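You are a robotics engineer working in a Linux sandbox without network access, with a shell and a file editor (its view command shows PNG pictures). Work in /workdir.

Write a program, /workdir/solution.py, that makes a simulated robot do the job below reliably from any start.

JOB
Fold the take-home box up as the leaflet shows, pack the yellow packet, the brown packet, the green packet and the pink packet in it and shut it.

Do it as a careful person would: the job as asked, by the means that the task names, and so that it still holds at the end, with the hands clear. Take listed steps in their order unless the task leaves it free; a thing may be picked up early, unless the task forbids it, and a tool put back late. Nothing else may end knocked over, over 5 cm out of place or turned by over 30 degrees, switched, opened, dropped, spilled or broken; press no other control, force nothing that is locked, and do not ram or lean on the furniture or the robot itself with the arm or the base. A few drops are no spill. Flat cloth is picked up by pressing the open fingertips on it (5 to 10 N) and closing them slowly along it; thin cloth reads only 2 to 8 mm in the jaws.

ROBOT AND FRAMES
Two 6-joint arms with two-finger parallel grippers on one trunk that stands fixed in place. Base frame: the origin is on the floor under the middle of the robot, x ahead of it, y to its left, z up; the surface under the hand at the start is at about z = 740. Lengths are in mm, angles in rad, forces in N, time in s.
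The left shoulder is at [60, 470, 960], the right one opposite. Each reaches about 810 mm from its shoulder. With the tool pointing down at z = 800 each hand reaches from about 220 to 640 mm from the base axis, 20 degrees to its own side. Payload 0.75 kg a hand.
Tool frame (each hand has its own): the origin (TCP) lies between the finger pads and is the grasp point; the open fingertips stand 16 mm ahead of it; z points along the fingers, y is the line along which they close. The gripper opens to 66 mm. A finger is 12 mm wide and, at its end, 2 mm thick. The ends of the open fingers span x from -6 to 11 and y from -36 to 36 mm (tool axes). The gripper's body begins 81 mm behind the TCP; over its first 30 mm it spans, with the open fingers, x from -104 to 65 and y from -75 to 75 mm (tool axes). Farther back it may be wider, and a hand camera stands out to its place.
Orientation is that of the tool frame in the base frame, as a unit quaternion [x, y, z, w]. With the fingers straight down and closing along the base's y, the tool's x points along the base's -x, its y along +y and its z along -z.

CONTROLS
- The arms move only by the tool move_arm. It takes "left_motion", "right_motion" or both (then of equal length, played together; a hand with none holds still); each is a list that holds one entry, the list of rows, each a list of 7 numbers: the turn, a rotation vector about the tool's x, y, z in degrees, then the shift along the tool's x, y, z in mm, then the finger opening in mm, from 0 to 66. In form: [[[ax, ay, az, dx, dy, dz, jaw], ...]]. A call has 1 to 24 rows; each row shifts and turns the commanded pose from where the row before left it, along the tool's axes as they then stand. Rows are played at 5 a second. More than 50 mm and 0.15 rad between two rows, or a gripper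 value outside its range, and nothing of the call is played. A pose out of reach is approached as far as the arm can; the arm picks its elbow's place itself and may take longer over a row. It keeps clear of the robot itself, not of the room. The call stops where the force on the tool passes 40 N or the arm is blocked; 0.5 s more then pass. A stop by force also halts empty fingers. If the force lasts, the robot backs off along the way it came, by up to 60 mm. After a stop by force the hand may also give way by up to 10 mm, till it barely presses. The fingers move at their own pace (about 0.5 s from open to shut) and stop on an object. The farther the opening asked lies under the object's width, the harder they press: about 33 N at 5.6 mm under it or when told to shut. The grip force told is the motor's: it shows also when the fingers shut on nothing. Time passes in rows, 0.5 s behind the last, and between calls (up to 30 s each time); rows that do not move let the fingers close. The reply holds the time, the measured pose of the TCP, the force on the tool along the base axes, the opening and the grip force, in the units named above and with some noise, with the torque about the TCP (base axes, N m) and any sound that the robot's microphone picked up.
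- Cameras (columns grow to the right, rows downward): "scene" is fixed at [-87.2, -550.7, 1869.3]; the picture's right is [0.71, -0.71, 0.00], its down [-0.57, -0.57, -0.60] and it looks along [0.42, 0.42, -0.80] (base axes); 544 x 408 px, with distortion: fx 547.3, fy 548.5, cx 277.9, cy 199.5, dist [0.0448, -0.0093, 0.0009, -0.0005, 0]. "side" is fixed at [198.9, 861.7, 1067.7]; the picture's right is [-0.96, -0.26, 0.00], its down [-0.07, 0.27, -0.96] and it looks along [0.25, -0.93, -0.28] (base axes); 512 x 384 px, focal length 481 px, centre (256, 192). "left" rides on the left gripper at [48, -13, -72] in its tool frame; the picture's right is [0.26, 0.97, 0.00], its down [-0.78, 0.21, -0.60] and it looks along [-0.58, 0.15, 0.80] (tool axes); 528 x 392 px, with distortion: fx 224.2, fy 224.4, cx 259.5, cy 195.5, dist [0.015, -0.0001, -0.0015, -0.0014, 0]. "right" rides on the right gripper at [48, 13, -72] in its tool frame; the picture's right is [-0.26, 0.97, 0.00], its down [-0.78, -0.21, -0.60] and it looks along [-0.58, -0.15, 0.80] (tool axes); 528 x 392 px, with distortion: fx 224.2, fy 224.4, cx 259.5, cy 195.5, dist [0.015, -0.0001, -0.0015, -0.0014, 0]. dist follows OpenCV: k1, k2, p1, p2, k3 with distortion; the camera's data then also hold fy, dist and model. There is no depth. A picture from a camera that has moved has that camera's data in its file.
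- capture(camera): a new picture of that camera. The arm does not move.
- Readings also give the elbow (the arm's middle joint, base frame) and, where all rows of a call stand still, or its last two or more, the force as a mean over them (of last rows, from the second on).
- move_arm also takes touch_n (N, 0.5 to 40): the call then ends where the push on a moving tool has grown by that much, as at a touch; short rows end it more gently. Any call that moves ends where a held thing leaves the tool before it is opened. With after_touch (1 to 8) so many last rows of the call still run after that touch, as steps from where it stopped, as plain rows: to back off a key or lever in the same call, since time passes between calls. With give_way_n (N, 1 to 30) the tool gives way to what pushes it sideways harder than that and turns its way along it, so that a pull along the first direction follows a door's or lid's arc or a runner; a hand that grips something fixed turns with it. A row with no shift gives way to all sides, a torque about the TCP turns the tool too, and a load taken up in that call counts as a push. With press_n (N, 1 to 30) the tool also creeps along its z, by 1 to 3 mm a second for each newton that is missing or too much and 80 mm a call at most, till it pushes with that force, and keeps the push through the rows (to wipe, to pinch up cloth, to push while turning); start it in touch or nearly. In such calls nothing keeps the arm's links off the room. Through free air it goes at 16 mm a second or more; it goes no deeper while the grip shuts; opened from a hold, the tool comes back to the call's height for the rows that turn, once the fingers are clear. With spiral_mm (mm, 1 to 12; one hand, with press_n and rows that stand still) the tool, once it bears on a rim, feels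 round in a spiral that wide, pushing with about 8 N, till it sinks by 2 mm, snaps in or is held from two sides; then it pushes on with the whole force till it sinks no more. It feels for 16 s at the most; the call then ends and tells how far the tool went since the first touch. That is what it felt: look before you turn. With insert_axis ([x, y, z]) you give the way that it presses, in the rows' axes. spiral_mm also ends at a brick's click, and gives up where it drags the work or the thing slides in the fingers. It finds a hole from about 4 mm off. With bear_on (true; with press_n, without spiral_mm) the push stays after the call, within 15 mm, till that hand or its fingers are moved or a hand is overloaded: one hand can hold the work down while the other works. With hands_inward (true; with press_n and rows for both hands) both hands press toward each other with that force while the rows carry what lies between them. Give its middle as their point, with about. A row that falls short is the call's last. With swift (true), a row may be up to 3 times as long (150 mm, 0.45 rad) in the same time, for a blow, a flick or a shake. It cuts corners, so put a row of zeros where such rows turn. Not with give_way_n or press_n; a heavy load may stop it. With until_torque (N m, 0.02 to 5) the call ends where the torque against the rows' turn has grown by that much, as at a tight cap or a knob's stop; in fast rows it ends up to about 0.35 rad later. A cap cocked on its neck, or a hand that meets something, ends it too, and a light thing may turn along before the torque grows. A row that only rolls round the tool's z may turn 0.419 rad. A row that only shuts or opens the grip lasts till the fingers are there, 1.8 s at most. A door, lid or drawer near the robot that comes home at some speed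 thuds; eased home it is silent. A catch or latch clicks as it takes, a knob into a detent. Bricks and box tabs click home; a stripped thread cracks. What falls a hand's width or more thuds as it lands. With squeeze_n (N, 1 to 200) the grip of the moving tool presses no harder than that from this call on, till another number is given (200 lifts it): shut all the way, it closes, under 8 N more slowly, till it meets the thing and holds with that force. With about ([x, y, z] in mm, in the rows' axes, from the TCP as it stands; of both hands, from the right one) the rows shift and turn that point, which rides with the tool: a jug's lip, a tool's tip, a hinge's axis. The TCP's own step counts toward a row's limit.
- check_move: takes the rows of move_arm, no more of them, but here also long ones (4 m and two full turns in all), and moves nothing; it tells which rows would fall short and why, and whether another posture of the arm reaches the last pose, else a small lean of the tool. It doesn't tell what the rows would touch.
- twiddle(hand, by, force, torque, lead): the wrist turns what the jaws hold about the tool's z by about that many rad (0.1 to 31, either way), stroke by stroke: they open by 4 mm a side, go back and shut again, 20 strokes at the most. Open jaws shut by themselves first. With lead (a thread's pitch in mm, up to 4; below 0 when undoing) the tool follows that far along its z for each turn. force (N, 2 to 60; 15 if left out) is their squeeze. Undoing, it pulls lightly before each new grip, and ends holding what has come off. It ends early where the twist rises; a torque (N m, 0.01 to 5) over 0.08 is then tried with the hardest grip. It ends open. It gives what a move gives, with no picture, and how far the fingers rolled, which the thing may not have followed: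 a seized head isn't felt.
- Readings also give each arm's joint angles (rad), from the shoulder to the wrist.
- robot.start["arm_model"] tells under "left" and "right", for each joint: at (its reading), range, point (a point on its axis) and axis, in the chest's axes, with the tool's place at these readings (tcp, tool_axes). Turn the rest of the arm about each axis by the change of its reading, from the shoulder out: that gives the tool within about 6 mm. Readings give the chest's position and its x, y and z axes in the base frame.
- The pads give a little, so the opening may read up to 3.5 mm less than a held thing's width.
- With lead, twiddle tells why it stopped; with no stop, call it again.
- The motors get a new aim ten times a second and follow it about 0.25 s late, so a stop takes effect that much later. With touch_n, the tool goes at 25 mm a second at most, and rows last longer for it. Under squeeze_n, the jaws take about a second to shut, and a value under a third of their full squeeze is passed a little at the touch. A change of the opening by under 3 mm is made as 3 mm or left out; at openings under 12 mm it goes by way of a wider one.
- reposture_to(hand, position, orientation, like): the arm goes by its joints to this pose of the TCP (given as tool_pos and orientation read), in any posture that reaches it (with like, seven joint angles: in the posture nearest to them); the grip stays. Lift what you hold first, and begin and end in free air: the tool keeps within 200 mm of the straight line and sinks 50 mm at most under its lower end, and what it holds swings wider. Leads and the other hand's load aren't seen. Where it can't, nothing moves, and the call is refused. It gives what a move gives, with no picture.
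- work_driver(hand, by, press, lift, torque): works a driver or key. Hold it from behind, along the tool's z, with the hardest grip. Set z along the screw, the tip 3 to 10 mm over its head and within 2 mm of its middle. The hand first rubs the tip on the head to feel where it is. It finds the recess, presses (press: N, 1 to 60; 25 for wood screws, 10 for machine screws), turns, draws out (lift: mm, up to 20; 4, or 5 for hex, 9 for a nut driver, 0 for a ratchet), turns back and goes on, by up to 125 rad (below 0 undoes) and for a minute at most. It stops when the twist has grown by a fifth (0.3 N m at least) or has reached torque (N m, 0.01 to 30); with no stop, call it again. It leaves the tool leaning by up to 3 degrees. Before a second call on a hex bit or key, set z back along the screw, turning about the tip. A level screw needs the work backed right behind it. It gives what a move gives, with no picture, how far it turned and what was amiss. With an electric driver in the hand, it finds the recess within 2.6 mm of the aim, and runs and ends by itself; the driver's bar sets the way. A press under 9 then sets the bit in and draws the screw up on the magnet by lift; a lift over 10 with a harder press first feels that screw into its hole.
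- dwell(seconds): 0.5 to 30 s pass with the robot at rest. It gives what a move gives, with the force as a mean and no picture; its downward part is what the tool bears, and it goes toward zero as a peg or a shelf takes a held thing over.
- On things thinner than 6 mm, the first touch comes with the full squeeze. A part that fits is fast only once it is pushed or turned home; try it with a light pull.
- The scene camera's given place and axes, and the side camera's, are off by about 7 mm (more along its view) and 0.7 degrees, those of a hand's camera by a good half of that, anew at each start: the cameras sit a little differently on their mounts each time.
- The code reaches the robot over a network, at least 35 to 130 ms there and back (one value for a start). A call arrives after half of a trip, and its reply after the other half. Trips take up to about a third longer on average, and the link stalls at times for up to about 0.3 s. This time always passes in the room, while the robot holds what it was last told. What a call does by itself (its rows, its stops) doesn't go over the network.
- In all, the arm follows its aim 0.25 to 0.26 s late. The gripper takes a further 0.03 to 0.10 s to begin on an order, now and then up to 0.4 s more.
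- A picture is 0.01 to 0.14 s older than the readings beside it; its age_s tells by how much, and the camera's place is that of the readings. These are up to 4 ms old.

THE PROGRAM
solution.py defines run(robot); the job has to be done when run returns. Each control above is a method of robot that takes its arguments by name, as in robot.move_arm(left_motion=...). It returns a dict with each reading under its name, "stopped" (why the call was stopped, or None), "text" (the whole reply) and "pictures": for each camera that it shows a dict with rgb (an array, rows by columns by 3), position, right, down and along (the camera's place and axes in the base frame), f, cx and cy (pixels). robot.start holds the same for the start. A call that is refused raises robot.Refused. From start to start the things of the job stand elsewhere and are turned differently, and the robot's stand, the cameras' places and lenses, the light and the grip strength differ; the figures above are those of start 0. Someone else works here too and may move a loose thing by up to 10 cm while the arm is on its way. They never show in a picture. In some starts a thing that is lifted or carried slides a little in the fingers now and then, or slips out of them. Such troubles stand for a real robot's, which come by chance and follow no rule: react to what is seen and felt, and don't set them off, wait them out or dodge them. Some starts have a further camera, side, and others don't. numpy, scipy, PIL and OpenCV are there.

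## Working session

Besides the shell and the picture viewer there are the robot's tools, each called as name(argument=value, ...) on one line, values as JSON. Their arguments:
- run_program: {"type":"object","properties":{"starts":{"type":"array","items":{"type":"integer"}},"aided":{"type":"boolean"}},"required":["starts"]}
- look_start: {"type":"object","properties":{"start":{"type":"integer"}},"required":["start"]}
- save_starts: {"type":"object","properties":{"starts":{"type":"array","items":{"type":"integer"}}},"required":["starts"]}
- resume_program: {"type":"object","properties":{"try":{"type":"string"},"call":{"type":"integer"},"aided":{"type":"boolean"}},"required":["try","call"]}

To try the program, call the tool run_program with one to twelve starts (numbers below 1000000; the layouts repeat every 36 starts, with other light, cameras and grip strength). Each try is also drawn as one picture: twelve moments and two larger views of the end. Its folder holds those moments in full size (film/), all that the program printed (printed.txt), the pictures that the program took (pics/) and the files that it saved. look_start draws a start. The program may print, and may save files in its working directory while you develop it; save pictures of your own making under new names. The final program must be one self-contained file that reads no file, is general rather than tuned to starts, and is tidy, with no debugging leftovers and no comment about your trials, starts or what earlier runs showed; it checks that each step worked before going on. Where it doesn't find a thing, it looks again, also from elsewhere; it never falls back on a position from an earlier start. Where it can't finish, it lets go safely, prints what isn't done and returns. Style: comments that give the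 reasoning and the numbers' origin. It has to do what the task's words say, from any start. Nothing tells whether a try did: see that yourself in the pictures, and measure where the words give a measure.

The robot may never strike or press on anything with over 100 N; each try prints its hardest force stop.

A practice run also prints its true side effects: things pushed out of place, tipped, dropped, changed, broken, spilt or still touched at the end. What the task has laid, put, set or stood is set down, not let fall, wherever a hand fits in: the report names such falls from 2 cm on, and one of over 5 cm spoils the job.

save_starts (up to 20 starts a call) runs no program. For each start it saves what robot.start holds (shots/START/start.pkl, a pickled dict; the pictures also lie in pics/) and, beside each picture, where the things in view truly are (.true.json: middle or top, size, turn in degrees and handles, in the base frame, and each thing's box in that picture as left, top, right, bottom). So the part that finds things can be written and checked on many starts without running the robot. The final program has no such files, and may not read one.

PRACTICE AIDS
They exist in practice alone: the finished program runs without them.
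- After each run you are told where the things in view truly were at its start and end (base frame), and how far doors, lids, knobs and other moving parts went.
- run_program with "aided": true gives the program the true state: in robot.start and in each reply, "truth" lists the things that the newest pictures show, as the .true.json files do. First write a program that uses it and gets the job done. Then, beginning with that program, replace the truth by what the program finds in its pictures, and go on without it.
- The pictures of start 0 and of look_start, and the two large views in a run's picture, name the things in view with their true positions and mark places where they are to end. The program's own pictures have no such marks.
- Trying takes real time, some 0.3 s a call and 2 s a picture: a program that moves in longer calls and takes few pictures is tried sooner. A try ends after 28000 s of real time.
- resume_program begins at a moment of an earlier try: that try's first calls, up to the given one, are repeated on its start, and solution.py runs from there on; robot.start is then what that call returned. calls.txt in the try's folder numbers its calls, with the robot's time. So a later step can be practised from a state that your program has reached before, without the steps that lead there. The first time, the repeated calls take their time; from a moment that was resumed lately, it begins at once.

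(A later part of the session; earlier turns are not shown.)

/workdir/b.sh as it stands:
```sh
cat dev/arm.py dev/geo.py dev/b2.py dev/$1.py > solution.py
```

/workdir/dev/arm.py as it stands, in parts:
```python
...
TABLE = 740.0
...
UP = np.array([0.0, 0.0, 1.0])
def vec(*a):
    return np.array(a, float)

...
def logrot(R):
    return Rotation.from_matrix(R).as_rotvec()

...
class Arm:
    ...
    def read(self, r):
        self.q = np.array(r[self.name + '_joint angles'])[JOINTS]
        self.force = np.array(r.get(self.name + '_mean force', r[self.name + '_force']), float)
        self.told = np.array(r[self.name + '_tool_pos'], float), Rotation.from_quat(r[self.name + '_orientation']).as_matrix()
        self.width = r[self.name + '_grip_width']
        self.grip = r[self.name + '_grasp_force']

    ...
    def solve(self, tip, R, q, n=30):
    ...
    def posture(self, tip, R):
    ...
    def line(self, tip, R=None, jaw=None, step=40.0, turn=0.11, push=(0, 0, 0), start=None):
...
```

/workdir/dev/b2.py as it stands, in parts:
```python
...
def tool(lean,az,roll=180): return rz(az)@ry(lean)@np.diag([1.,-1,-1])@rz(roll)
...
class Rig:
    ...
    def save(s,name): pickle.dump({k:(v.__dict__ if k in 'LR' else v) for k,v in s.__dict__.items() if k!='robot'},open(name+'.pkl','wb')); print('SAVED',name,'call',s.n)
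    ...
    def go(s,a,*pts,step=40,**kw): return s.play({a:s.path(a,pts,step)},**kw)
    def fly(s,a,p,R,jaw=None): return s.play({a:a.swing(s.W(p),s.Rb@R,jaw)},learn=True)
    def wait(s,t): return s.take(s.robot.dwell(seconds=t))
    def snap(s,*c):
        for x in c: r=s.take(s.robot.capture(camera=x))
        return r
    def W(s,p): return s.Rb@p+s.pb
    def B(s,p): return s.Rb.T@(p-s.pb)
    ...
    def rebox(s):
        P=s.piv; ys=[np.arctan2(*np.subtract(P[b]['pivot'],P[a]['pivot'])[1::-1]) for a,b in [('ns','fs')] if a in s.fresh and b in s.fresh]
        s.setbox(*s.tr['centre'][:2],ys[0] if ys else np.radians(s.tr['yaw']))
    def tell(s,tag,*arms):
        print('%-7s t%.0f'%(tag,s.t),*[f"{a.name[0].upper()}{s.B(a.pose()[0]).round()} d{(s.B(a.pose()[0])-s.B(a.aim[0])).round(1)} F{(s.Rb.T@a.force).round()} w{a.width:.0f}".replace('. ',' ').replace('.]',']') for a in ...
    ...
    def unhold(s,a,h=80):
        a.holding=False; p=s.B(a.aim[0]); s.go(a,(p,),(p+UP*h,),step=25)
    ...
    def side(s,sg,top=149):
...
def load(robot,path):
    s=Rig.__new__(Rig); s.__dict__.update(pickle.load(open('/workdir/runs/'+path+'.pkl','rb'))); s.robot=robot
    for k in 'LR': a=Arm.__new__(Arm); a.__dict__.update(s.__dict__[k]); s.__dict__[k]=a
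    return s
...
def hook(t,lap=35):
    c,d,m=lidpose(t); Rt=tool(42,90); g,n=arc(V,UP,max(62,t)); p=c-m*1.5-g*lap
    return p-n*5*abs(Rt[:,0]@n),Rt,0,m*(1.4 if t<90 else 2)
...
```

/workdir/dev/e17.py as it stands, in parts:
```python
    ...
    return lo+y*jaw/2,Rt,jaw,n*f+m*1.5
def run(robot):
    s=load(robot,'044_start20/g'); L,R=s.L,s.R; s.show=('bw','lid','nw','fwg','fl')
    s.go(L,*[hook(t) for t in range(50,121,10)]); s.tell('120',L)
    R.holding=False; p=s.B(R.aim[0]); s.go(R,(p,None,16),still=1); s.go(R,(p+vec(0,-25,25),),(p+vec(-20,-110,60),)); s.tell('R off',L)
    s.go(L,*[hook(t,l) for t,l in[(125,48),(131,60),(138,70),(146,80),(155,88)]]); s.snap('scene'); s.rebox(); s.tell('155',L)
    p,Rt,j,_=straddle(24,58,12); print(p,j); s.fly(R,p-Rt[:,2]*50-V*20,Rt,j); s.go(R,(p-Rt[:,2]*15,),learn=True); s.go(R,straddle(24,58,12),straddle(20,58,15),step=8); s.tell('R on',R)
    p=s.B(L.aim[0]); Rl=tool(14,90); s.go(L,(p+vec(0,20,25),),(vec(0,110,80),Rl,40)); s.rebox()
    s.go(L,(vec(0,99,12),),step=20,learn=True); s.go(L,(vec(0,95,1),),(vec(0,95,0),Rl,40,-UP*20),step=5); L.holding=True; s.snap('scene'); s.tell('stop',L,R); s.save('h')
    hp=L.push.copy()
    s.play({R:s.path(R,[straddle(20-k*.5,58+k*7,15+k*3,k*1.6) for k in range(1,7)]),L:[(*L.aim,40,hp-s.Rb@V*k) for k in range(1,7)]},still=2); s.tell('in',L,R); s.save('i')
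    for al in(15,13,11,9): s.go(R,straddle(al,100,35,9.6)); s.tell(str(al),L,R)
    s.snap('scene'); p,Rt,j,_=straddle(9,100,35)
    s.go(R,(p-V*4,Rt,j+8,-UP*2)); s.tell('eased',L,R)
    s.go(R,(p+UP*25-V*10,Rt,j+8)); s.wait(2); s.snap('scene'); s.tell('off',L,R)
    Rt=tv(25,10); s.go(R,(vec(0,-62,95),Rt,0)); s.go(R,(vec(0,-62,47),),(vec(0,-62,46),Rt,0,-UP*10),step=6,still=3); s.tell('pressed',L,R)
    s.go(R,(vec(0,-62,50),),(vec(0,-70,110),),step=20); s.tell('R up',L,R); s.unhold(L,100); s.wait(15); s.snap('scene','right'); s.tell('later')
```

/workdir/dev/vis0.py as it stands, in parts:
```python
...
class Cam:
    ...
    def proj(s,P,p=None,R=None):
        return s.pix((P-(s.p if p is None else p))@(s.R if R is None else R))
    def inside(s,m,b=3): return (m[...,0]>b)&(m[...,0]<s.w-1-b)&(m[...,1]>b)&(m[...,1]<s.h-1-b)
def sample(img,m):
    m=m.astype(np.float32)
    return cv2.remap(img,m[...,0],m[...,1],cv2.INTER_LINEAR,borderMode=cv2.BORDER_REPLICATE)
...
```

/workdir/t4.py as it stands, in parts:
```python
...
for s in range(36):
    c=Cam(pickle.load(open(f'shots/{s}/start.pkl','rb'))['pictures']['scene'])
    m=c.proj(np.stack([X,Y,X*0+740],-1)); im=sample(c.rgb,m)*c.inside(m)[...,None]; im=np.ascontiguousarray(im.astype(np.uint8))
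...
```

resume_program(try="044_start20", call=247, aided=true)

```text
start 20: the program ran to its end; ended at 517 s after 29 calls; force stops 0; side effects: roll pack on the floor; picture: runs/045_start20/film.png
truly, at the start (base frame, mm): take-home box middle [392.0, 44.0, 741.0], turned 4.0 degrees; packet middle [287.0, -279.0, 752.0], turned 111.0 degrees; take-home box inside top [392.0, 46.0, 743.0], turned 4.0 degrees; packet middle [634.0, -286.0, 752.0], turned 125.0 degrees; packet middle [405.0, -251.0, 752.0], turned 139.0 degrees; packet middle [524.0, -243.0, 752.0], turned -102.0 degrees; take-home box left side middle [279.0, 36.0, 741.0], turned to 0.0 degrees (shut 90.0, open 0.0); take-home box back wall middle [385.0, 152.0, 741.0], turned to -0.0 degrees (shut 90.0, open 0.0); take-home box left back ear middle [272.0, 144.0, 741.0], turned to 0.0 degrees (shut 90.0, open 0.0); take-home box inner wall middle [403.0, -113.0, 741.0], turned to 0.0 degrees (shut 90.0, open 0.0); take-home box front wall middle [400.0, -64.0, 741.0], turned to -0.0 degrees (shut 90.0, open 0.0); take-home box left front ear middle [287.0, -74.0, 741.0], turned to -0.0 degrees (shut 90.0, open 0.0); take-home box right side middle [505.0, 52.0, 741.0], turned to 0.0 degrees (shut 90.0, open 0.0); take-home box wall top middle [401.0, -89.0, 741.0], turned to -0.0 degrees (shut 90.0, open 0.0); take-home box right back ear middle [498.0, 159.0, 741.0], turned to 0.0 degrees (shut 90.0, open 0.0); take-home box lid middle [378.0, 255.0, 741.0], turned to 0.0 degrees (shut 90.0, open 0.0)
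truly, at the end (base frame, mm): take-home box middle [410.0, -400.0, 741.0], turned 5.0 degrees; packet middle [267.0, -296.0, 752.0], turned 102.0 degrees; take-home box inside top [409.0, -399.0, 743.0], turned 5.0 degrees; packet middle [634.0, -286.0, 752.0], turned 125.0 degrees; packet middle [435.0, -464.0, 12.0], turned 168.0 degrees; packet middle [524.0, -243.0, 752.0], turned -102.0 degrees; take-home box left back ear middle [335.0, -321.0, 763.0], turned to 85.6 degrees (shut 90.0, open 0.0); take-home box lid flap middle [388.0, -159.0, 890.0], turned to 58.9 degrees (shut 90.0, open 0.0); take-home box back wall middle [400.0, -296.0, 754.0], turned to 34.1 degrees (shut 90.0, open 0.0); take-home box left side middle [318.0, -408.0, 763.0], turned to 90.0 degrees (shut 90.0, open 0.0); take-home box right back ear middle [469.0, -309.0, 763.0], turned to 85.0 degrees (shut 90.0, open 0.0); take-home box lid middle [393.0, -217.0, 819.0], turned to 7.0 degrees (shut 90.0, open 0.0); take-home box wall top middle [417.0, -483.0, 785.0], turned to 85.4 degrees (shut 90.0, open 0.0); take-home box right side middle [501.0, -392.0, 763.0], turned to 90.0 degrees (shut 90.0, open 0.0); take-home box left lid wing middle [308.0, -234.0, 834.0], turned to 90.3 degrees (shut 90.0, open 0.0); take-home box inner wall middle [417.0, -480.0, 764.0], turned to 93.6 degrees (shut 90.0, open 0.0)
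truly, parts that move: take-home box left side turns from 90 (shut) to 0 (open) degrees: 0 at the start, 0 to 90.1 on the way, 90 at the end; take-home box back wall turns from 90 (shut) to 0 (open) degrees: -0 at the start, -0.1 to 90.6 on the way, 34.1 at the end; take-home box left back ear turns from 90 (shut) to 0 (open) degrees: 0 at the start, 0 to 90.1 on the way, 85.6 at the end; take-home box inner wall turns from 90 (shut) to 0 (open) degrees: 0 at the start, 0 to 94 on the way, 93.6 at the end; take-home box front wall turns from 90 (shut) to 0 (open) degrees: -0 at the start, -0 to 89.3 on the way, 89.3 at the end; take-home box left front ear turns from 90 (shut) to 0 (open) degrees: -0 at the start, -0 to -0 on the way, -0 at the end; take-home box right side turns from 90 (shut) to 0 (open) degrees: 0 at the start, 0 to 90.1 on the way, 90 at the end; take-home box wall top turns from 90 (shut) to 0 (open) degrees: -0 at the start, -0 to 85.4 on the way, 85.4 at the end
120     t462 L[  2  27 157] d[ 2.2  1.9 -0.2] F[-3  6  1] w0 box 394 -70 742 0/0 bw=91 lid=28 nw=90 fwg=87 fl=58
R off   t464 L[  1  26 156] d[ 1.1  0.6 -1.6] F[-4  5  1] w0 box 391 -199 741 -2/0 bw=59 lid=12 nw=90 fwg=87 fl=58
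155     t466 L[ -2 191  77] d[ 2.1  3.3 -2 ] F[-0  0  2] w0 box 392 -238 741 -2/0 bw=42 lid=9 nw=90 fwg=87 fl=66
[  0.  -65.6 103.5] 32.9409068083546
R on    t474 R[  1 -69  92] d[ 1.2 -0.2 -0.5] F[-0  0  2] w32 box 392 -240 741 -2/0 bw=42 lid=9 nw=90 fwg=87 fl=66
  REACH left [ 396. -128.  820.] 167.1
  REACH left [ 392. -184.  752.] 184.3
  !! ['heard: thud, thud']
  REACH left [ 392. -188.  740.] 208.3
stop    t481 L[-17 130  82] d[-17.4  35.4  81.5] F[ 2 -1  2] w40 R[ -1 -25  90] d[-1  -1  -2.7] F[1 1 2] w32 box 404 -367 741 2/0 bw=45 lid=9 nw=90 fwg=87 fl=61
SAVED h call 259
  REACH left [ 392. -188.  740.] 208.3
in      t484 L[-26 126  76] d[-25.6  31.1  75.8] F[-0  1  0] w40 R[ -4 -50  80] d[-3.6 11.2  1.1] F[1 0 2] w32 box 407 -376 741 4/0 bw=43 lid=9 nw=90 fl=59
SAVED i call 260
15      t485 L[-25 126  77] d[-25.5  30.7  76.6] F[-3  3  0] w40 R[ -3 -51  76] d[-2.7 11.5  2.2] F[1 1 2] w32 box 407 -376 741 4/0 bw=43 lid=9 nw=90 fl=59
13      t486 L[-27 125  77] d[-26.7  30.1  77.2] F[-2  4 -0] w40 R[ -3 -51  70] d[-3.4 11.6  1.4] F[-1  0  1] w32 box 407 -376 741 4/0 bw=43 lid=9 nw=90 fl=59
11      t487 L[-27 125  78] d[-26.6  30   77.6] F[-1  4 -1] w40 R[ -4 -50  65] d[-4.3 11.8  1.4] F[ 0 -0  2] w32 box 407 -376 741 4/0 bw=43 lid=9 nw=90 fl=59
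9       t488 L[-27 125  78] d[-26.6  30   77.6] F[-3  4 -0] w40 R[ -3 -50  60] d[-2.6 11.5  2 ] F[ 1 -1  2] w32 box 407 -376 741 4/0 bw=43 lid=9 nw=90 fl=59
eased   t489 L[-26 125  78] d[-26.5  29.6  78.4] F[-2  4 -0] w40 R[  1 -64  58] d[1.3 1.9 0.1] F[ 3  1 -3] w42 box 407 -376 741 4/0 bw=43 lid=9 nw=90 fl=59
off     t492 L[-27 124  79] d[-26.6  29.1  79.2] F[-1  2 -0] w40 R[  1 -72  84] d[1.3 0.4 1.1] F[-0  0 -3] w42 box 407 -376 741 4/0 bw=43 lid=9 nw=90 fl=59
pressed t497 L[-27 124  79] d[-26.7  29.3  79.1] F[-1  2  0] w40 R[ -3 -61  40] d[-3.1  1.3 -5.8] F[1 0 1] w0 box 407 -376 741 4/0 bw=43 lid=9 nw=90 fl=59
R up    t498 L[-27 124  79] d[-26.7  29.3  79.1] F[-1  2  0] w40 R[  0 -68 107] d[ 0.2  2.5 -2.8] F[-0  1 -4] w0 box 407 -376 741 4/0 bw=43 lid=9 nw=90 fwg=87 fl=59
  REACH left [ 392. -188.  840.] 208.3
later   t517 box 410 -400 741 5/0 bw=34 lid=7 nw=90 fl=59
```

```bash
cd /workdir
cat truthutil.py; python3 - <<'E'
import numpy as np, json, glob
rows=[]
for s in range(36):
    P={}
    for f in glob.glob(f'shots/{s}/pics/*.true.json'):
        for t in json.load(open(f))['things']:
            if t['name']=='packet': P[tuple(t['centre'][:2])]=t
            if t['name']=='take-home box': B=t
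    out=[]
    for c,t in sorted(P.items()):
        d=np.array(c)-(60,-470); r=np.hypot(*d); a=(t['yaw']-np.degrees(np.arctan2(d[1],d[0]))+90)%180-90
        rl=np.hypot(*(np.array(c)-(60,470)))
        out.append('(%d,%d %3d r%d a%+03d%s)'%(*c,t['yaw']%180,r,a,'*' if t['centre'][2]>753 or t['tilt'] else ''))
    print(s,'box %d %d %d'%(*B['centre'][:2],B['yaw']),*out)
E
```

```text
import json,pickle,numpy as np
def things(s):
    T={};P=[]
    for c in ['scene','left','right','side']:
        for x in json.load(open(f'shots/{s}/pics/000_{c}.true.json'))['things']:
            if x['name']=='packet':
                if not any(p['centre']==x['centre'] for p in P): P.append(x)
            else: T[x['name']]=x
    return T,P
def boxpose(T):
    b=T['take-home box']; ys=[]
    for a,bb in [('left side','right side'),('left front ear','right front ear'),('left back ear','right back ear')]:
        if 'take-home box '+a in T and 'take-home box '+bb in T:
            for k in ['centre','pivot']:
                d=np.subtract(T['take-home box '+bb][k],T['take-home box '+a][k]); ys.append(np.arctan2(d[1],d[0]))
    y=np.mean(ys) if ys else np.radians(b['yaw'])
    return np.array([b['centre'][0],b['centre'][1],y])
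0 box 434 80 -3 (293,-255  74 r317 a+31) (472,-328   8 r435 a-11) (507,-196 134 r524 a-77) (619,-212  83 r615 a+58)
1 box 487 174 22 (403,-132  56 r481 a+11) (477,-256   7 r468 a-20) (603,-50 171 r686 a-46) (642,-233 137 r628 a-65)
2 box 465 201 9 (291,-172  87 r377 a+34) (395,-141  58 r469 a+13) (484,-114  95 r553 a+54) (620,-207 157 r618 a-48)
3 box 365 58 -2 (273,-216 101 r331 a+50) (385,-184 100 r432 a+58) (472,-220  98 r481 a+66) (602,-143   8 r633 a-23)
4 box 410 18 -13 (335,-197 137 r387 a-87) (486,-258  91 r475 a+64) (561,-261  95 r542 a+72) (651,-268  81 r624 a+62)
5 box 420 38 -19 (328,-280  94 r328 a+58) (406,-271 107 r399 a+77) (555,-318 161 r517 a-36) (651,-178 158 r659 a-48)
6 box 509 229 21 (388,-196  77 r427 a+37) (515,-179 146 r540 a-66) (523,-49  44 r625 a+01) (661,-213 104 r653 a+80)
7 box 417 167 -12 (335,-136 104 r432 a+53) (462,-149  65 r514 a+26) (558,-37  87 r659 a+45) (603,-203   3 r605 a-23)
8 box 418 69 12 (299,-254  75 r322 a+32) (386,-222 101 r409 a+63) (484,-195  75 r505 a+42) (566,-208  90 r569 a+62)
9 box 374 64 9 (311,-146  87 r409 a+34*) (409,-226 101 r425 a+66) (551,-269 163 r530 a-39) (568,-7 101 r687 a+58)
10 box 476 150 2 (381,-138 131 r461 a+85) (573,-124 168 r618 a-45) (599,-241  79 r585 a+55) (709,-204  85 r701 a+62)
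11 box 337 132 1 (299,-215  92 r349 a+45) (467,-195  98 r491 a+63) (620,-302 168 r584 a-28) (625,-150  16 r649 a-13)
12 box 405 101 -4 (300,-185  80 r372 a+30) (456,-198  90 r480 a+55) (550,-82  70 r625 a+31) (643,-242 131 r625 a-70)
13 box 482 165 11 (328,-241  81 r352 a+40) (393,-147  84 r463 a+39) (477,-147  96 r527 a+58) (565,-108 103 r621 a+67)
14 box 355 68 -26 (273,-223  95 r326 a+45) (368,-226  98 r392 a+59) (483,-278   0 r464 a-24) (598,-240  81 r585 a+57)
15 box 430 148 25 (326,-170 110 r400 a+61) (419,-155 102 r477 a+60) (560,-88 171 r629 a-46) (572,-168 170 r594 a-40)
16 box 445 35 -3 (337,-320 179 r315 a-29) (361,-191  63 r410 a+20*) (443,-235  90 r449 a+58) (524,-201  59 r536 a+28)
17 box 421 106 -12 (312,-153 104 r404 a+52) (493,-135  91 r547 a+53) (559,-153  89 r591 a+56) (646,-153 106 r666 a+77)
18 box 384 -4 -4 (295,-275  93 r305 a+53) (407,-200 147 r439 a-70*) (518,-262  79 r503 a+54) (611,-213  65 r607 a+39)
19 box 405 61 6 (279,-321  87 r264 a+52) (328,-194   6 r384 a-39) (414,-310 115 r388 a-89) (535,-212 134 r540 a-74)
20 box 392 44 4 (287,-279 111 r296 a+70) (405,-251 139 r408 a-73) (524,-243  78 r516 a+51) (634,-286 125 r602 a-72)
21 box 380 170 8 (290,-170  69 r378 a+16) (380,-223 104 r404 a+66) (475,-117  87 r544 a+46) (584,-160 111 r608 a+80)
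22 box 427 50 -12 (309,-151  92 r404 a+39*) (399,-266 107 r395 a+75) (506,-240  74 r501 a+46) (606,-234 103 r594 a+79)
23 box 448 146 -14 (300,-123  97 r421 a+41) (390,-150 118 r459 a+73) (546,-128  60 r594 a+24) (641,-145  82 r665 a+52)
24 box 459 154 19 (415,-190  99 r452 a+60) (425,-81   4 r533 a-42) (535,-141  81 r577 a+46) (676,-177  91 r682 a+65)
25 box 497 193 6 (332,-127  56 r437 a+04) (424,-94  82 r523 a+36) (491,-124  90 r552 a+51) (555,-84  91 r627 a+53)
26 box 354 75 5 (329,-146  90 r421 a+39*) (383,-187  89 r429 a+47) (438,-243  90 r440 a+59) (558,-193  95 r569 a+65)
27 box 489 206 20 (340,-56  53 r499 a-02) (432,-177  97 r473 a+58) (520,-98  95 r591 a+56) (640,-99  16 r688 a-16)
28 box 422 109 16 (342,-274 117 r343 a+82) (443,-288  88 r424 a+62) (520,-201 103 r532 a+72) (680,-226  30 r666 a+08)
29 box 417 67 -11 (335,-285 115 r331 a+81) (497,-137   1 r549 a-36) (547,-226  36 r544 a+09) (706,-198  88 r700 a+65)
30 box 422 157 19 (336,-171  49 r406 a+01) (423,-124  90 r501 a+46) (494,-119  80 r558 a+41) (667,-120  46 r700 a+16)
31 box 483 201 -12 (299,3  82 r529 a+18) (422,-170  78 r470 a+38) (580,-53  83 r666 a+44) (598,-189  29 r606 a+01)
32 box 367 197 22 (335,-88  92 r470 a+37) (395,-83  93 r511 a+43) (476,-86 120 r566 a+77) (586,-87  70 r650 a+33)
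33 box 395 68 7 (289,-234  65 r328 a+19) (375,-189  88 r422 a+46) (458,-209  71 r475 a+37) (619,-105  82 r667 a+48)
34 box 447 12 -1 (335,-294 127 r326 a-85) (433,-256  87 r430 a+57) (491,-272  91 r474 a+66) (638,-228   8 r626 a-14)
35 box 390 108 30 (285,-298  73 r283 a+35) (380,-165 165 r442 a-58) (556,-330  14 r515 a-01) (569,-193  38 r579 a+09)
```

```bash
cd /workdir; cat dev/vis0.py; cat dev/mkcal.py; cat t6.py | head -40
```

```text
import cv2
class Cam:
    def __init__(s,pic):
        s.rgb=pic['rgb']; s.h,s.w=s.rgb.shape[:2]
        s.f=np.array([pic['f'],pic.get('fy',pic['f'])]); s.c=np.array([pic['cx'],pic['cy']]); s.dist=np.array(pic.get('dist',[0]*5),float)
        s.p=np.array(pic['position'],float); s.R=Rot.from_matrix(np.array([pic['right'],pic['down'],pic['along']],float).T).as_matrix()
        s.img=cv2.GaussianBlur(s.rgb.astype(np.float32),(0,0),0.6)
    def pix(s,d):
        z=np.maximum(d[...,2],1e-3); x=np.clip(d[...,0]/z,-3,3); y=np.clip(d[...,1]/z,-3,3)
        k1,k2,p1,p2,_=s.dist; r=np.minimum(x*x+y*y,3); g=1+k1*r+k2*r*r
        return np.stack([x*g+2*p1*x*y+p2*(r+2*x*x),y*g+p1*(r+2*y*y)+2*p2*x*y],-1)*s.f+s.c
    def proj(s,P,p=None,R=None):
        return s.pix((P-(s.p if p is None else p))@(s.R if R is None else R))
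    def inside(s,m,b=3): return (m[...,0]>b)&(m[...,0]<s.w-1-b)&(m[...,1]>b)&(m[...,1]<s.h-1-b)
def sample(img,m):
    m=m.astype(np.float32)
    return cv2.remap(img,m[...,0],m[...,1],cv2.INTER_LINEAR,borderMode=cv2.BORDER_REPLICATE)
def chroma(img):
    L=np.log(img+6.0)
    return np.stack([L[...,0]-L[...,2],L[...,1]-.5*(L[...,0]+L[...,2]),L.mean(-1)],-1)
HALF=[(0,-176.2),(31.5,-176.2),(34,-179.1),(65,-179.1),(67.5,-176.2),(85.6,-176.2),(88.8,-129.6),(94.3,-129.6),(94.3,-138.7),(123.3,-138.7),(133,-119.3),(133,-83.2),(135,-83.2),(135,83.2),(133,83.2),(133,114),(123.3,133.4),(94.3,133.4),(87,135.7),(93,136.8),(101,143),(111,154.5),(121,174),(121,272),(87,285),(87,293),(81.7,293),(69.3,328),(0,328)]
def flat_model(step=5):
    P=[];T=[];K=[];I=[]
    def add(a,b,kind,i):
        a=np.array(a,float);b=np.array(b,float);L=np.linalg.norm(b-a)
        if L<7: return
        n=int(max(1,round((L-4)/step)))
        for sg in(1,-1):
            for t in (2+(np.arange(n)+.5)/n*(L-4))/L:
                P.append([*((a+t*(b-a))*[sg,1]),3]);T.append([*((b-a)/L*[sg,1]*sg),0]);K.append(kind);I.append(i)
    for i,(a,b) in enumerate(zip(HALF[:-1],HALF[1:])): add(a,b,0,i)
    S=[(31.5,-82.1),(31.5,-77.6),(68,-77.6),(68,-82.1),(31.5,-82.1)]
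    for i,(a,b) in enumerate(zip(S[:-1],S[1:])): add(a,b,0,100+i)
    for i,(a,b) in enumerate([((91.5,-80),(91.5,80)),((0,86.5),(88,86.5)),((0,129.8),(84,129.8)),((86,140),(86,280)),((0,293),(80,293)),((96,83.2),(130,83.2)),((96,-83.2),(130,-83.2)),((0,-86.5),(28,-86.5)),((93.3,-126),(93.3,-90)),((92.9,88),(92.9,128))]): add(a,b,1,200+i)
    return np.array(P),np.array(T),np.array(K),np.array(I)
def box_T(b):
    return rot([0,0,b[2]]),np.array([b[0],b[1],740.])
def card_map(cam,Rb,pb,p,R):
    g=np.array([[u,v,3] for u in np.arange(-80,81,10.) for v in np.arange(-150,290,10.)])
    m=cam.proj(g@Rb.T+pb,p,R); m=m[cam.inside(m)]
    C=chroma(cam.img); v=sample(C,m[None])[0]; v=v[v[:,2]>np.percentile(v[:,2],85)-.6]
    mu=np.median(v,0); d=C-mu
    D=np.sqrt((d[...,0]/.22)**2+(d[...,1]/.12)**2+(np.where(d[...,2]<0,d[...,2]/.9,d[...,2]/.5))**2)
    return (1/(1+D**4)).astype(np.float32),C
def measure(cam,card,C,Pw,Tw,K,p,R,rng):
    m=cam.proj(Pw,p,R); t=cam.proj(Pw+Tw,p,R)-m; sc=np.linalg.norm(t,axis=1); t/=sc[:,None]+1e-9
    n=np.stack([-t[:,1],t[:,0]],1)
    ok=cam.inside(m,4)&((Pw-p)@R[:,2]>30)
    o=np.arange(-rng-4,rng+4.01,.5); M=m[:,None]+o[None,:,None]*n[:,None]
    pr=sum(sample(card,M+k*t[:,None]) for k in(-1,0,1))/3
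    pc=sum(sample(cam.img,M+k*t[:,None]) for k in(-2,-1,0,1,2))/5
    N=len(o); i=np.arange(8,N-8)
    inn=(pr[:,i-3]+pr[:,i-5])/2; out=np.minimum(pr[:,i+3],pr[:,i+1]+.4)
    dark=pc[:,i+7].mean(-1)<.35*pc[:,i-4].mean(-1)
    g=np.linalg.norm((pc[:,i+1]-pc[:,i-1])@np.array([[.5,.3,-.8],[.5,.5,.5],[0,0,0]]).T*[2.5,1,1],axis=-1)
    s0=np.clip(inn-out,0,1)*g*np.where(dark&(pc[:,i+8].mean(-1)<.35*pc[:,i-4].mean(-1)),.0,1)
    lum=pc.mean(-1); s1=np.clip(np.minimum(lum[:,i-7],lum[:,i+7])-(lum[:,i-1]+lum[:,i]+lum[:,i+1])/3,0,None)*pr[:,i-7]*pr[:,i+7]
    s=np.where(K[:,None]==0,s0,s1)*np.exp(-.5*(o[i]/rng)**2)
    k=np.clip(s.argmax(1),1,len(i)-2); r=np.arange(len(k)); best=s[r,k]
    sub=np.where(K[:,None]==0,g,s1); a,b,c=sub[r,k-1],sub[r,k],sub[r,k+1]
    off=o[i][k]+.5*np.clip(.5*(a-c)/np.minimum(a-2*b+c,-1e-6),-1,1)
    ok&=(best>np.where(K==0,2.5,2.0))&cam.inside(m+off[:,None]*n,3)
    return m+off[:,None]*n,n,ok
def fit_flat(cam,b,model,p=None,R=None,ranges=(30,20,12,8,5,3,3),sp=8,sr=.06):
    P,T,K,I=model; Rb,pb=box_T(b); Pw=P@Rb.T+pb; Tw=T@Rb.T
    p0=cam.p if p is None else p; R0=cam.R if R is None else R; x=np.zeros(6)
    f=lambda x:(p0+x[:3],rot(x[3:])@R0)
    card,C=card_map(cam,Rb,pb,p0,R0)
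    for rng in ranges:
        q,n,ok=measure(cam,card,C,Pw,Tw,K,*f(x),rng)
        if rng>8: ok&=(K==0)&(I<100)
        for it in range(4):
            res=lambda x:((cam.proj(Pw[ok],*f(x))-q[ok])*n[ok]).sum(1)
            r=res(x); J=np.stack([(res(x+d)-r)/d.sum() for d in np.diag([.01]*3+[1e-5]*3)],1)
            sg=max(rng/4/(1+.3*it),.6); w=1/(1+(r/sg)**2)**2/sg**2*np.where(K[ok]==0,1,.5)*.3
            Pi=np.diag(1/np.array([sp]*3+[sr]*3)**2); H=J.T@(w[:,None]*J)+Pi
            x=x-np.linalg.solve(H,J.T@(w*r)+Pi@x)
    r=res(x)
    return dict(p=f(x)[0],R=f(x)[1],x=x,H=H,r=r,ok=ok,q=q,n=n,good=int((abs(r)<1).sum()),seen=int(cam.inside(cam.proj(Pw,*f(x))).sum()))
import sys,pickle; sys.path.insert(0,'dev'); sys.path.insert(0,'.')
exec(open('dev/arm.py').read()); Rot=Rotation
exec(open('dev/vis0.py').read())
from scipy.optimize import least_squares
np.set_printoptions(suppress=True,linewidth=200,precision=3)
OUT=pickle.load(open('v/fits.pkl','rb')); CAL={}
SIG=np.array([.02]*3+[.05]*3+[3]*3+[.007]*3+[2]*3+[.003]*3)
for s in [20,3,18]:
  D=pickle.load(open(f'runs/004_start{s}/log.pkl','rb'))
  for h in ['left','right']:
    A=Arm(h,D['start']); rows=[];i=-1
    for e in D['log']:
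        if 'pic' in e: i+=1
        if e['h']!=h or 'pic' not in e: continue
        F=OUT[s,i]
        if F['good']<.75*F['ok'].sum() or F['good']<120: continue
        q=np.array(e['r'][h+'_joint angles'])[JOINTS]; cam=Cam(e['pic']); p,R=A.pose(q,np.zeros(18))
        W=np.linalg.cholesky(np.linalg.inv(np.linalg.inv(F['H'])+np.diag([.3]*3+[.001]*3)**2)).T
        rows.append((q,R.T@(cam.p-p),R.T@cam.R,F,W))
    def res(x):
        c=x*SIG; o=[x]
        for q,mp,mR,F,W in rows:
            p,R=A.pose(q,c); o.append(W@np.r_[p+R@(mp+c[6:9])-F['p'],logrot(R@rot(c[9:12])@mR@F['R'].T)])
        return np.concatenate(o)
    r=least_squares(res,np.zeros(18)); CAL[s,h]=r.x*SIG; print(s,h,len(rows),r.cost,r.x*SIG, np.array([w[1] for w in rows]).std(0))
    C=np.linalg.inv(r.jac.T@r.jac); q=rows[5][0]
    J=np.array([(A.pose(q,(r.x+d*1e-3)*SIG)[0]-A.pose(q,r.x*SIG)[0])/1e-3 for d in np.eye(18)]).T; print('   tip sd',np.sqrt(np.diag(J@C@J.T)), A.range.T if s==20 else '')
pickle.dump(CAL,open('v/cal.pkl','wb'))
exec(open('dev/arm.py').read());exec(open('dev/base.py').read());exec(open('dev/geo.py').read())
class Rb: start=pickle.load(open('shots/20/start.pkl','rb'))
s=fresh(Rb); L,R=s.L,s.R
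def P(a,p,Rt,jaw):
    q,e=a.solve(p,Rt,a.q,200); return handpts(a,p,Rt,jaw,q),np.degrees(q),e
print(s.tool(30,90))
for bx in [(392,30,0),(450,30,0),(350,30,0)]:
  s.setbox(*bx)
  for hl,haz,ln,lf,dv in [(35,-85,15,30,12)]:
    H,qh,e=P(R,s.W(0,0,3),s.tool(hl,haz,180),0); print(bx,hl,haz,'qh',qh,round(e,1),'low',min(v[:,2].min() for k,v in H.items() if k[0]!='f')-740)
    for sg in(-1,1):
        e=s.Rb@vec(sg,0,0); RL=s.Rb@ry(7*sg)@s.Rb.T@s.tool(ln if sg<0 else lf,90,180)
        for th,jaw,pv in[(0,66,dv),(42,66,dv),(60,50,35),(90,26,35),(142,26,35)]:
            o=s.W(91.5*sg,pv,1.5)
            d,m=flap(o,e,UP,th); A,q,er=P(L,o+d*43.5-finger(RL,e,jaw),RL,jaw); print('   ',sg,th,gap(A,H),q,round(er,1))
```

```bash
cd /workdir; cat > t7.py <<'E'
import pickle,sys,numpy as np,cv2
from scipy.spatial.transform import Rotation as Rot
exec(open('dev/arm.py').read()); exec(open('dev/vis0.py').read())
def rect(cam,step=4):
    X,Y=np.meshgrid(np.arange(900,100,-step),np.arange(650,-550,-step),indexing='ij')
    m=cam.proj(np.stack([X,Y,np.full(X.shape,740.)],-1)); return (sample(cam.img,m)*cam.inside(m,0)[...,None]).astype(np.uint8)
ims=[]
for s in range(int(sys.argv[1]),int(sys.argv[2])):
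    st=pickle.load(open(f'shots/{s}/start.pkl','rb')); im=np.ascontiguousarray(rect(Cam(st['pictures']['scene'])))
    for y in(-200,-300,-400): cv2.line(im,((650-y)//4,0),((650-y)//4,200),(0,0,255),1)
    for x in(200,300): cv2.line(im,(0,(900-x)//4),(300,(900-x)//4),(0,0,255),1)
    cv2.putText(im,str(s),(3,14),0,.5,(255,0,0),2); ims.append(im)
cv2.imwrite('v/m.png',np.vstack([np.hstack(ims[i:i+6]) for i in range(0,len(ims),6)])[...,::-1])
E
python3 t7.py 0 36
```

```text
(no output)
```

View /workdir/v/m.png

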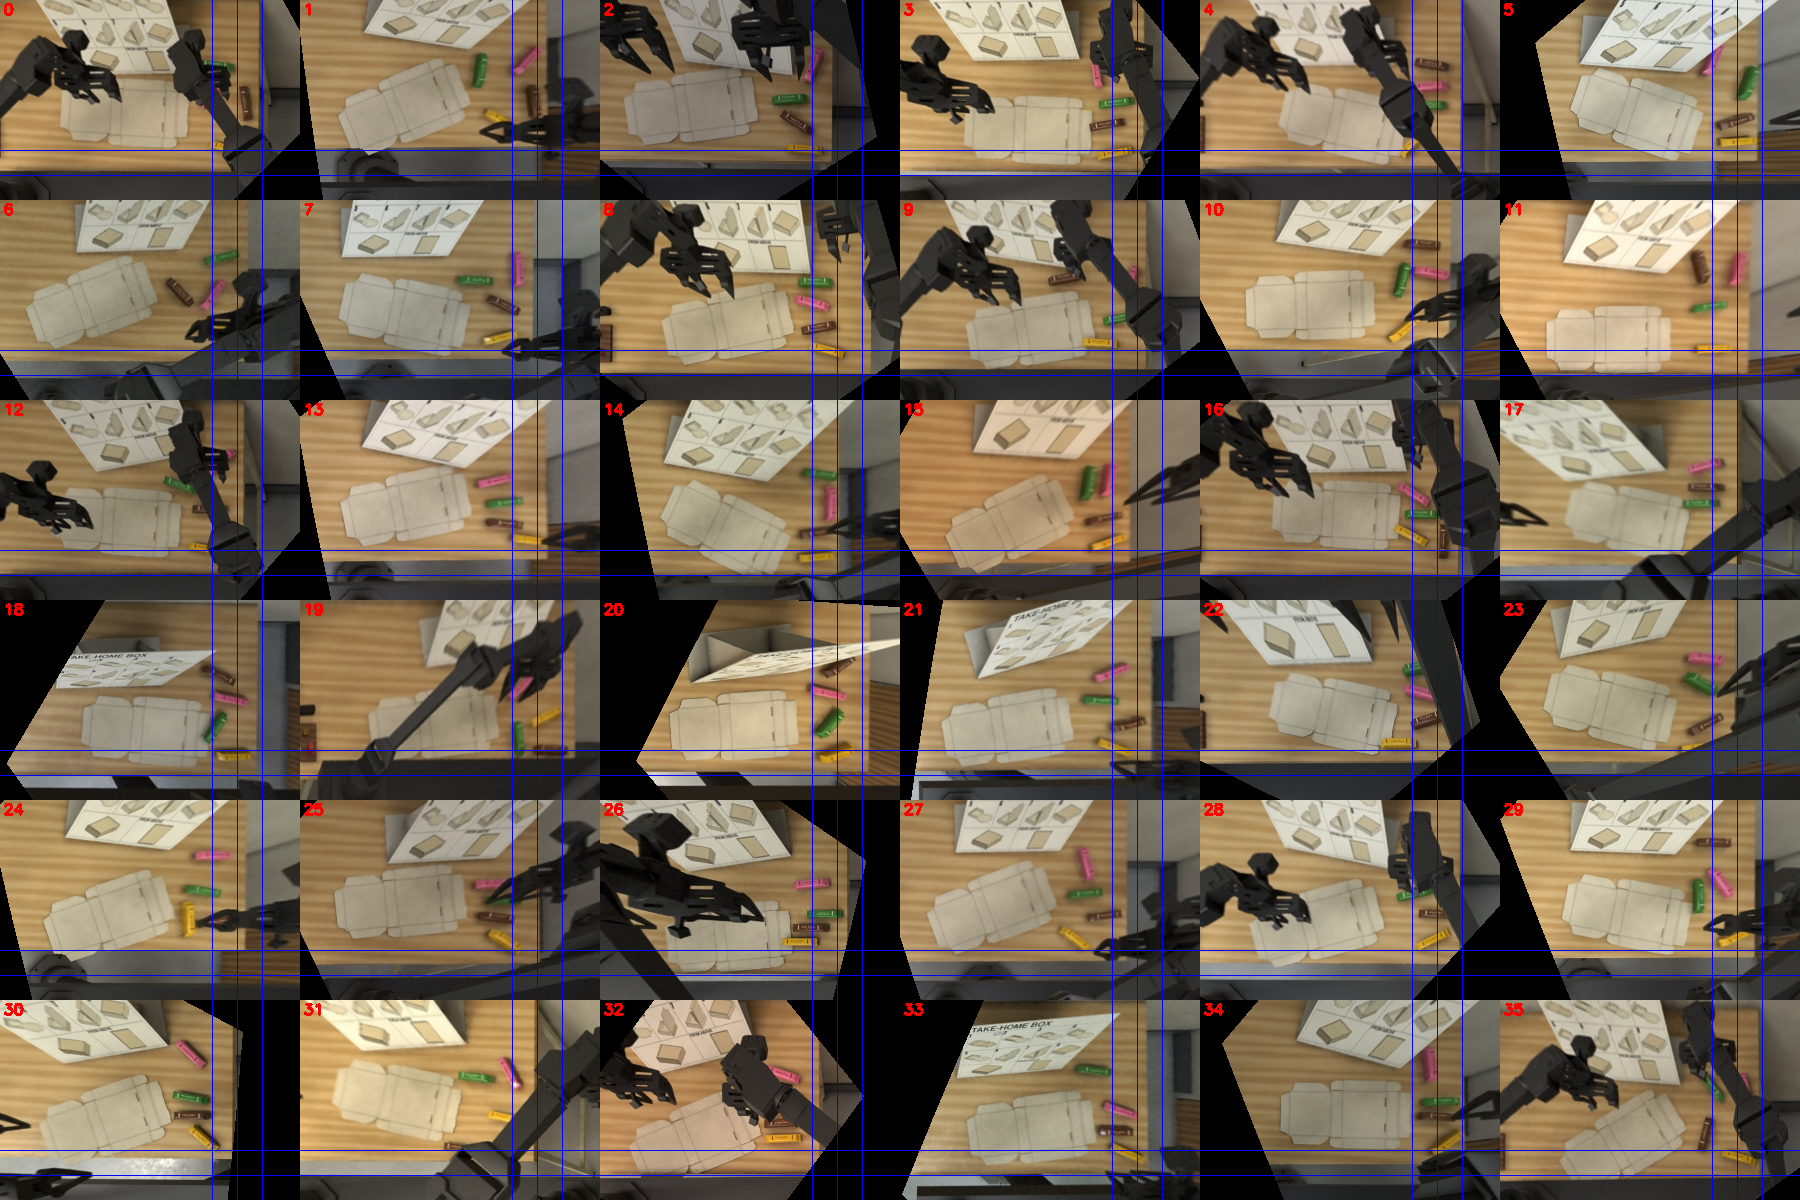

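```bash
cd /workdir; cat > t8.py <<'E'
exec(open('dev/arm.py').read());exec(open('dev/geo.py').read());exec(open('dev/b2.py').read())
np.set_printoptions(precision=3)
C=pickle.load(open('v/cal.pkl','rb'))
for st in(20,3,18):
  S=pickle.load(open(f'shots/{st}/start.pkl','rb'))
  for h in('left','right'):
    a=Arm(h,S)
    for cal in(np.zeros(18),C[st,h]):
        a.cal=cal; sg=1 if h=='right' else -1; best=0
        for r in range(520,640,3):
            p=vec(60+r*.7071,sg*(-470+r*.7071),768); q,e=a.posture(p,tool(0,0)); q,e=a.solve(p,tool(0,0),q,200)
            if e<1: best=r,q
        print(st,h,best,cal[:6],cal[12:15])
print(a.point,a.axis,a.q0,a.range.T)
E
python3 t8.py
```

```text
20 left (595, array([0.781, 1.176, 0.517, 0.   , 1.449, 0.78 ])) [0. 0. 0. 0. 0. 0.] [0. 0. 0.]
20 left (595, array([ 0.785,  1.18 ,  0.514, -0.019,  1.448,  0.778])) [-0.01  -0.002 -0.004  0.021  0.008 -0.004] [-2.562 -2.193 -1.465]
20 right (595, array([0.781, 1.175, 0.52 , 0.001, 1.448, 0.78 ])) [0. 0. 0. 0. 0. 0.] [0. 0. 0.]
20 right (595, array([0.777, 1.153, 0.553, 0.022, 1.424, 0.777])) [ 0.004  0.005 -0.008 -0.018  0.016  0.002] [ 0.882  1.094 -2.933]
3 left (595, array([0.781, 1.175, 0.519, 0.001, 1.448, 0.78 ])) [0. 0. 0. 0. 0. 0.] [0. 0. 0.]
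3 left (598, array([0.753, 1.178, 0.51 , 0.08 , 1.455, 0.744])) [ 0.023 -0.001  0.003 -0.076 -0.003  0.031] [-0.137 -4.094 -0.923]
3 right (595, array([0.781, 1.176, 0.518, 0.001, 1.449, 0.78 ])) [0. 0. 0. 0. 0. 0.] [0. 0. 0.]
3 right (586, array([ 0.777,  1.165,  0.539, -0.014,  1.49 ,  0.736])) [-0.003  0.003 -0.004  0.015 -0.048  0.037] [-8.721 -2.485 -1.138]
18 left (595, array([0.781, 1.175, 0.519, 0.001, 1.448, 0.78 ])) [0. 0. 0. 0. 0. 0.] [0. 0. 0.]
18 left (592, array([ 0.792,  1.154,  0.564, -0.033,  1.422,  0.826])) [-0.011 -0.003 -0.003  0.035  0.008 -0.046] [-0.44   0.548 -2.195]
18 right (595, array([0.781, 1.176, 0.518, 0.001, 1.448, 0.78 ])) [0. 0. 0. 0. 0. 0.] [0. 0. 0.]
18 right (592, array([0.772, 1.178, 0.509, 0.009, 1.485, 0.75 ])) [ 0.     0.003 -0.003 -0.007 -0.03   0.022] [-6.027  1.098 -0.333]
[[  60.  -470.   911.9]
 [  60.  -470.   960. ]
 [ 122.4 -433.1 1257.1]
 [ 294.6 -331.2 1257.4]
 [ 380.6 -280.3 1257.6]
 [ 379.5 -281.  1152.9]] [[ 0.     0.     1.   ]
 [-0.509  0.861  0.   ]
 [-0.509  0.861  0.   ]
 [ 0.861  0.509  0.002]
 [-0.509  0.861 -0.   ]
 [-0.011 -0.007 -1.   ]] [ 0.534  0.043  1.526 -0.     1.585  0.533] [[-3.054 -1.815  0.035 -3.054 -1.833 -3.054]
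 [ 3.054  1.222  3.107  3.054  2.199  3.054]]
```

```bash
cd /workdir
python3 - <<'E'
src=open('dev/e17.py').read()
open('dev/b2.py','a').write(src[:src.index('def run(')])
E
cat > dev/e18.py <<'E'
def pack(s,c,yaw,u):
    R=s.R; best=None; dst=s.W(vec(u,5,16)); byaw=np.degrees(logrot(s.Rb)[2])
    for az in(yaw%360,(yaw+180)%360):
      for lean in(0,10,20,30,38):
        Rg=tool(lean,az); Rp=tool(lean,byaw-90); src=vec(*c[:2],TABLE+13)
        q,e=R.posture(src,Rg); q2,e2=R.posture(dst,Rp)
        cost=10*(e+e2)+lean*.05+abs(q[5])+abs(q[3])+20*max(0,q[1]-1.1)+20*max(0,q2[1]-1.1)
        if best is None or cost<best[0]: best=cost,Rg,Rp,lean,az,e,e2
    _,Rg,Rp,*x=best; print('grasp',np.round(x,1)); Rg=s.Rb.T@Rg; Rp=s.Rb.T@Rp; p=s.B(src); d=s.B(dst)
    s.fly(R,p+UP*90,Rg,56); s.go(R,(p+UP*30,),step=30,learn=True); s.snap('right'); s.go(R,(p,),step=15); s.go(R,(p,None,0),still=5,squeeze_n=5); f0=s.wait(.5)['right_mean force'] if 0 else None; s.tell('grip %.1f'%R.grip,R)
    s.go(R,(p+UP*62,),step=20); s.tell('lift',R); s.snap('right')
    s.fly(R,d+UP*60,Rp,0); s.snap('right'); s.go(R,(d+UP*14,),step=15,learn=True); s.go(R,(d,),step=7); s.tell('down',R)
    s.go(R,(d,None,R.width+7),still=3); s.tell('open',R); s.go(R,(d+UP*80,),step=20,squeeze_n=200); s.snap('scene'); s.rebox(); print([(s.B(np.array(k['centre'])).round().tolist(),k['yaw'],k['tilt']) for k in s.pk])
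def run(robot):
    s=load(robot,'044_start20/g0'); L,R=s.L,s.R; s.show=('bw','lid','nw','fwg','fl')
    s.go(L,*[hook(t) for t in range(20,111,6)]); s.wait(2)
    s.go(L,*[hook(t)[:3] for t in (95,80,70,60,50,42)]); s.tell('rest',L); p,Rt=hook(42)[:2]; s.go(L,(p+V*60,),(p+V*80+UP*60,)); s.unhold(R,110); s.rebox()
    for c,yaw,u in[((287,-279),111,57),((634,-286),125,19),((405,-251),139,-19),((524,-243),78,-57)]: pack(s,c,yaw,u)
    s.save('p')
E
sh b.sh e18
```

```text
(no output)
```

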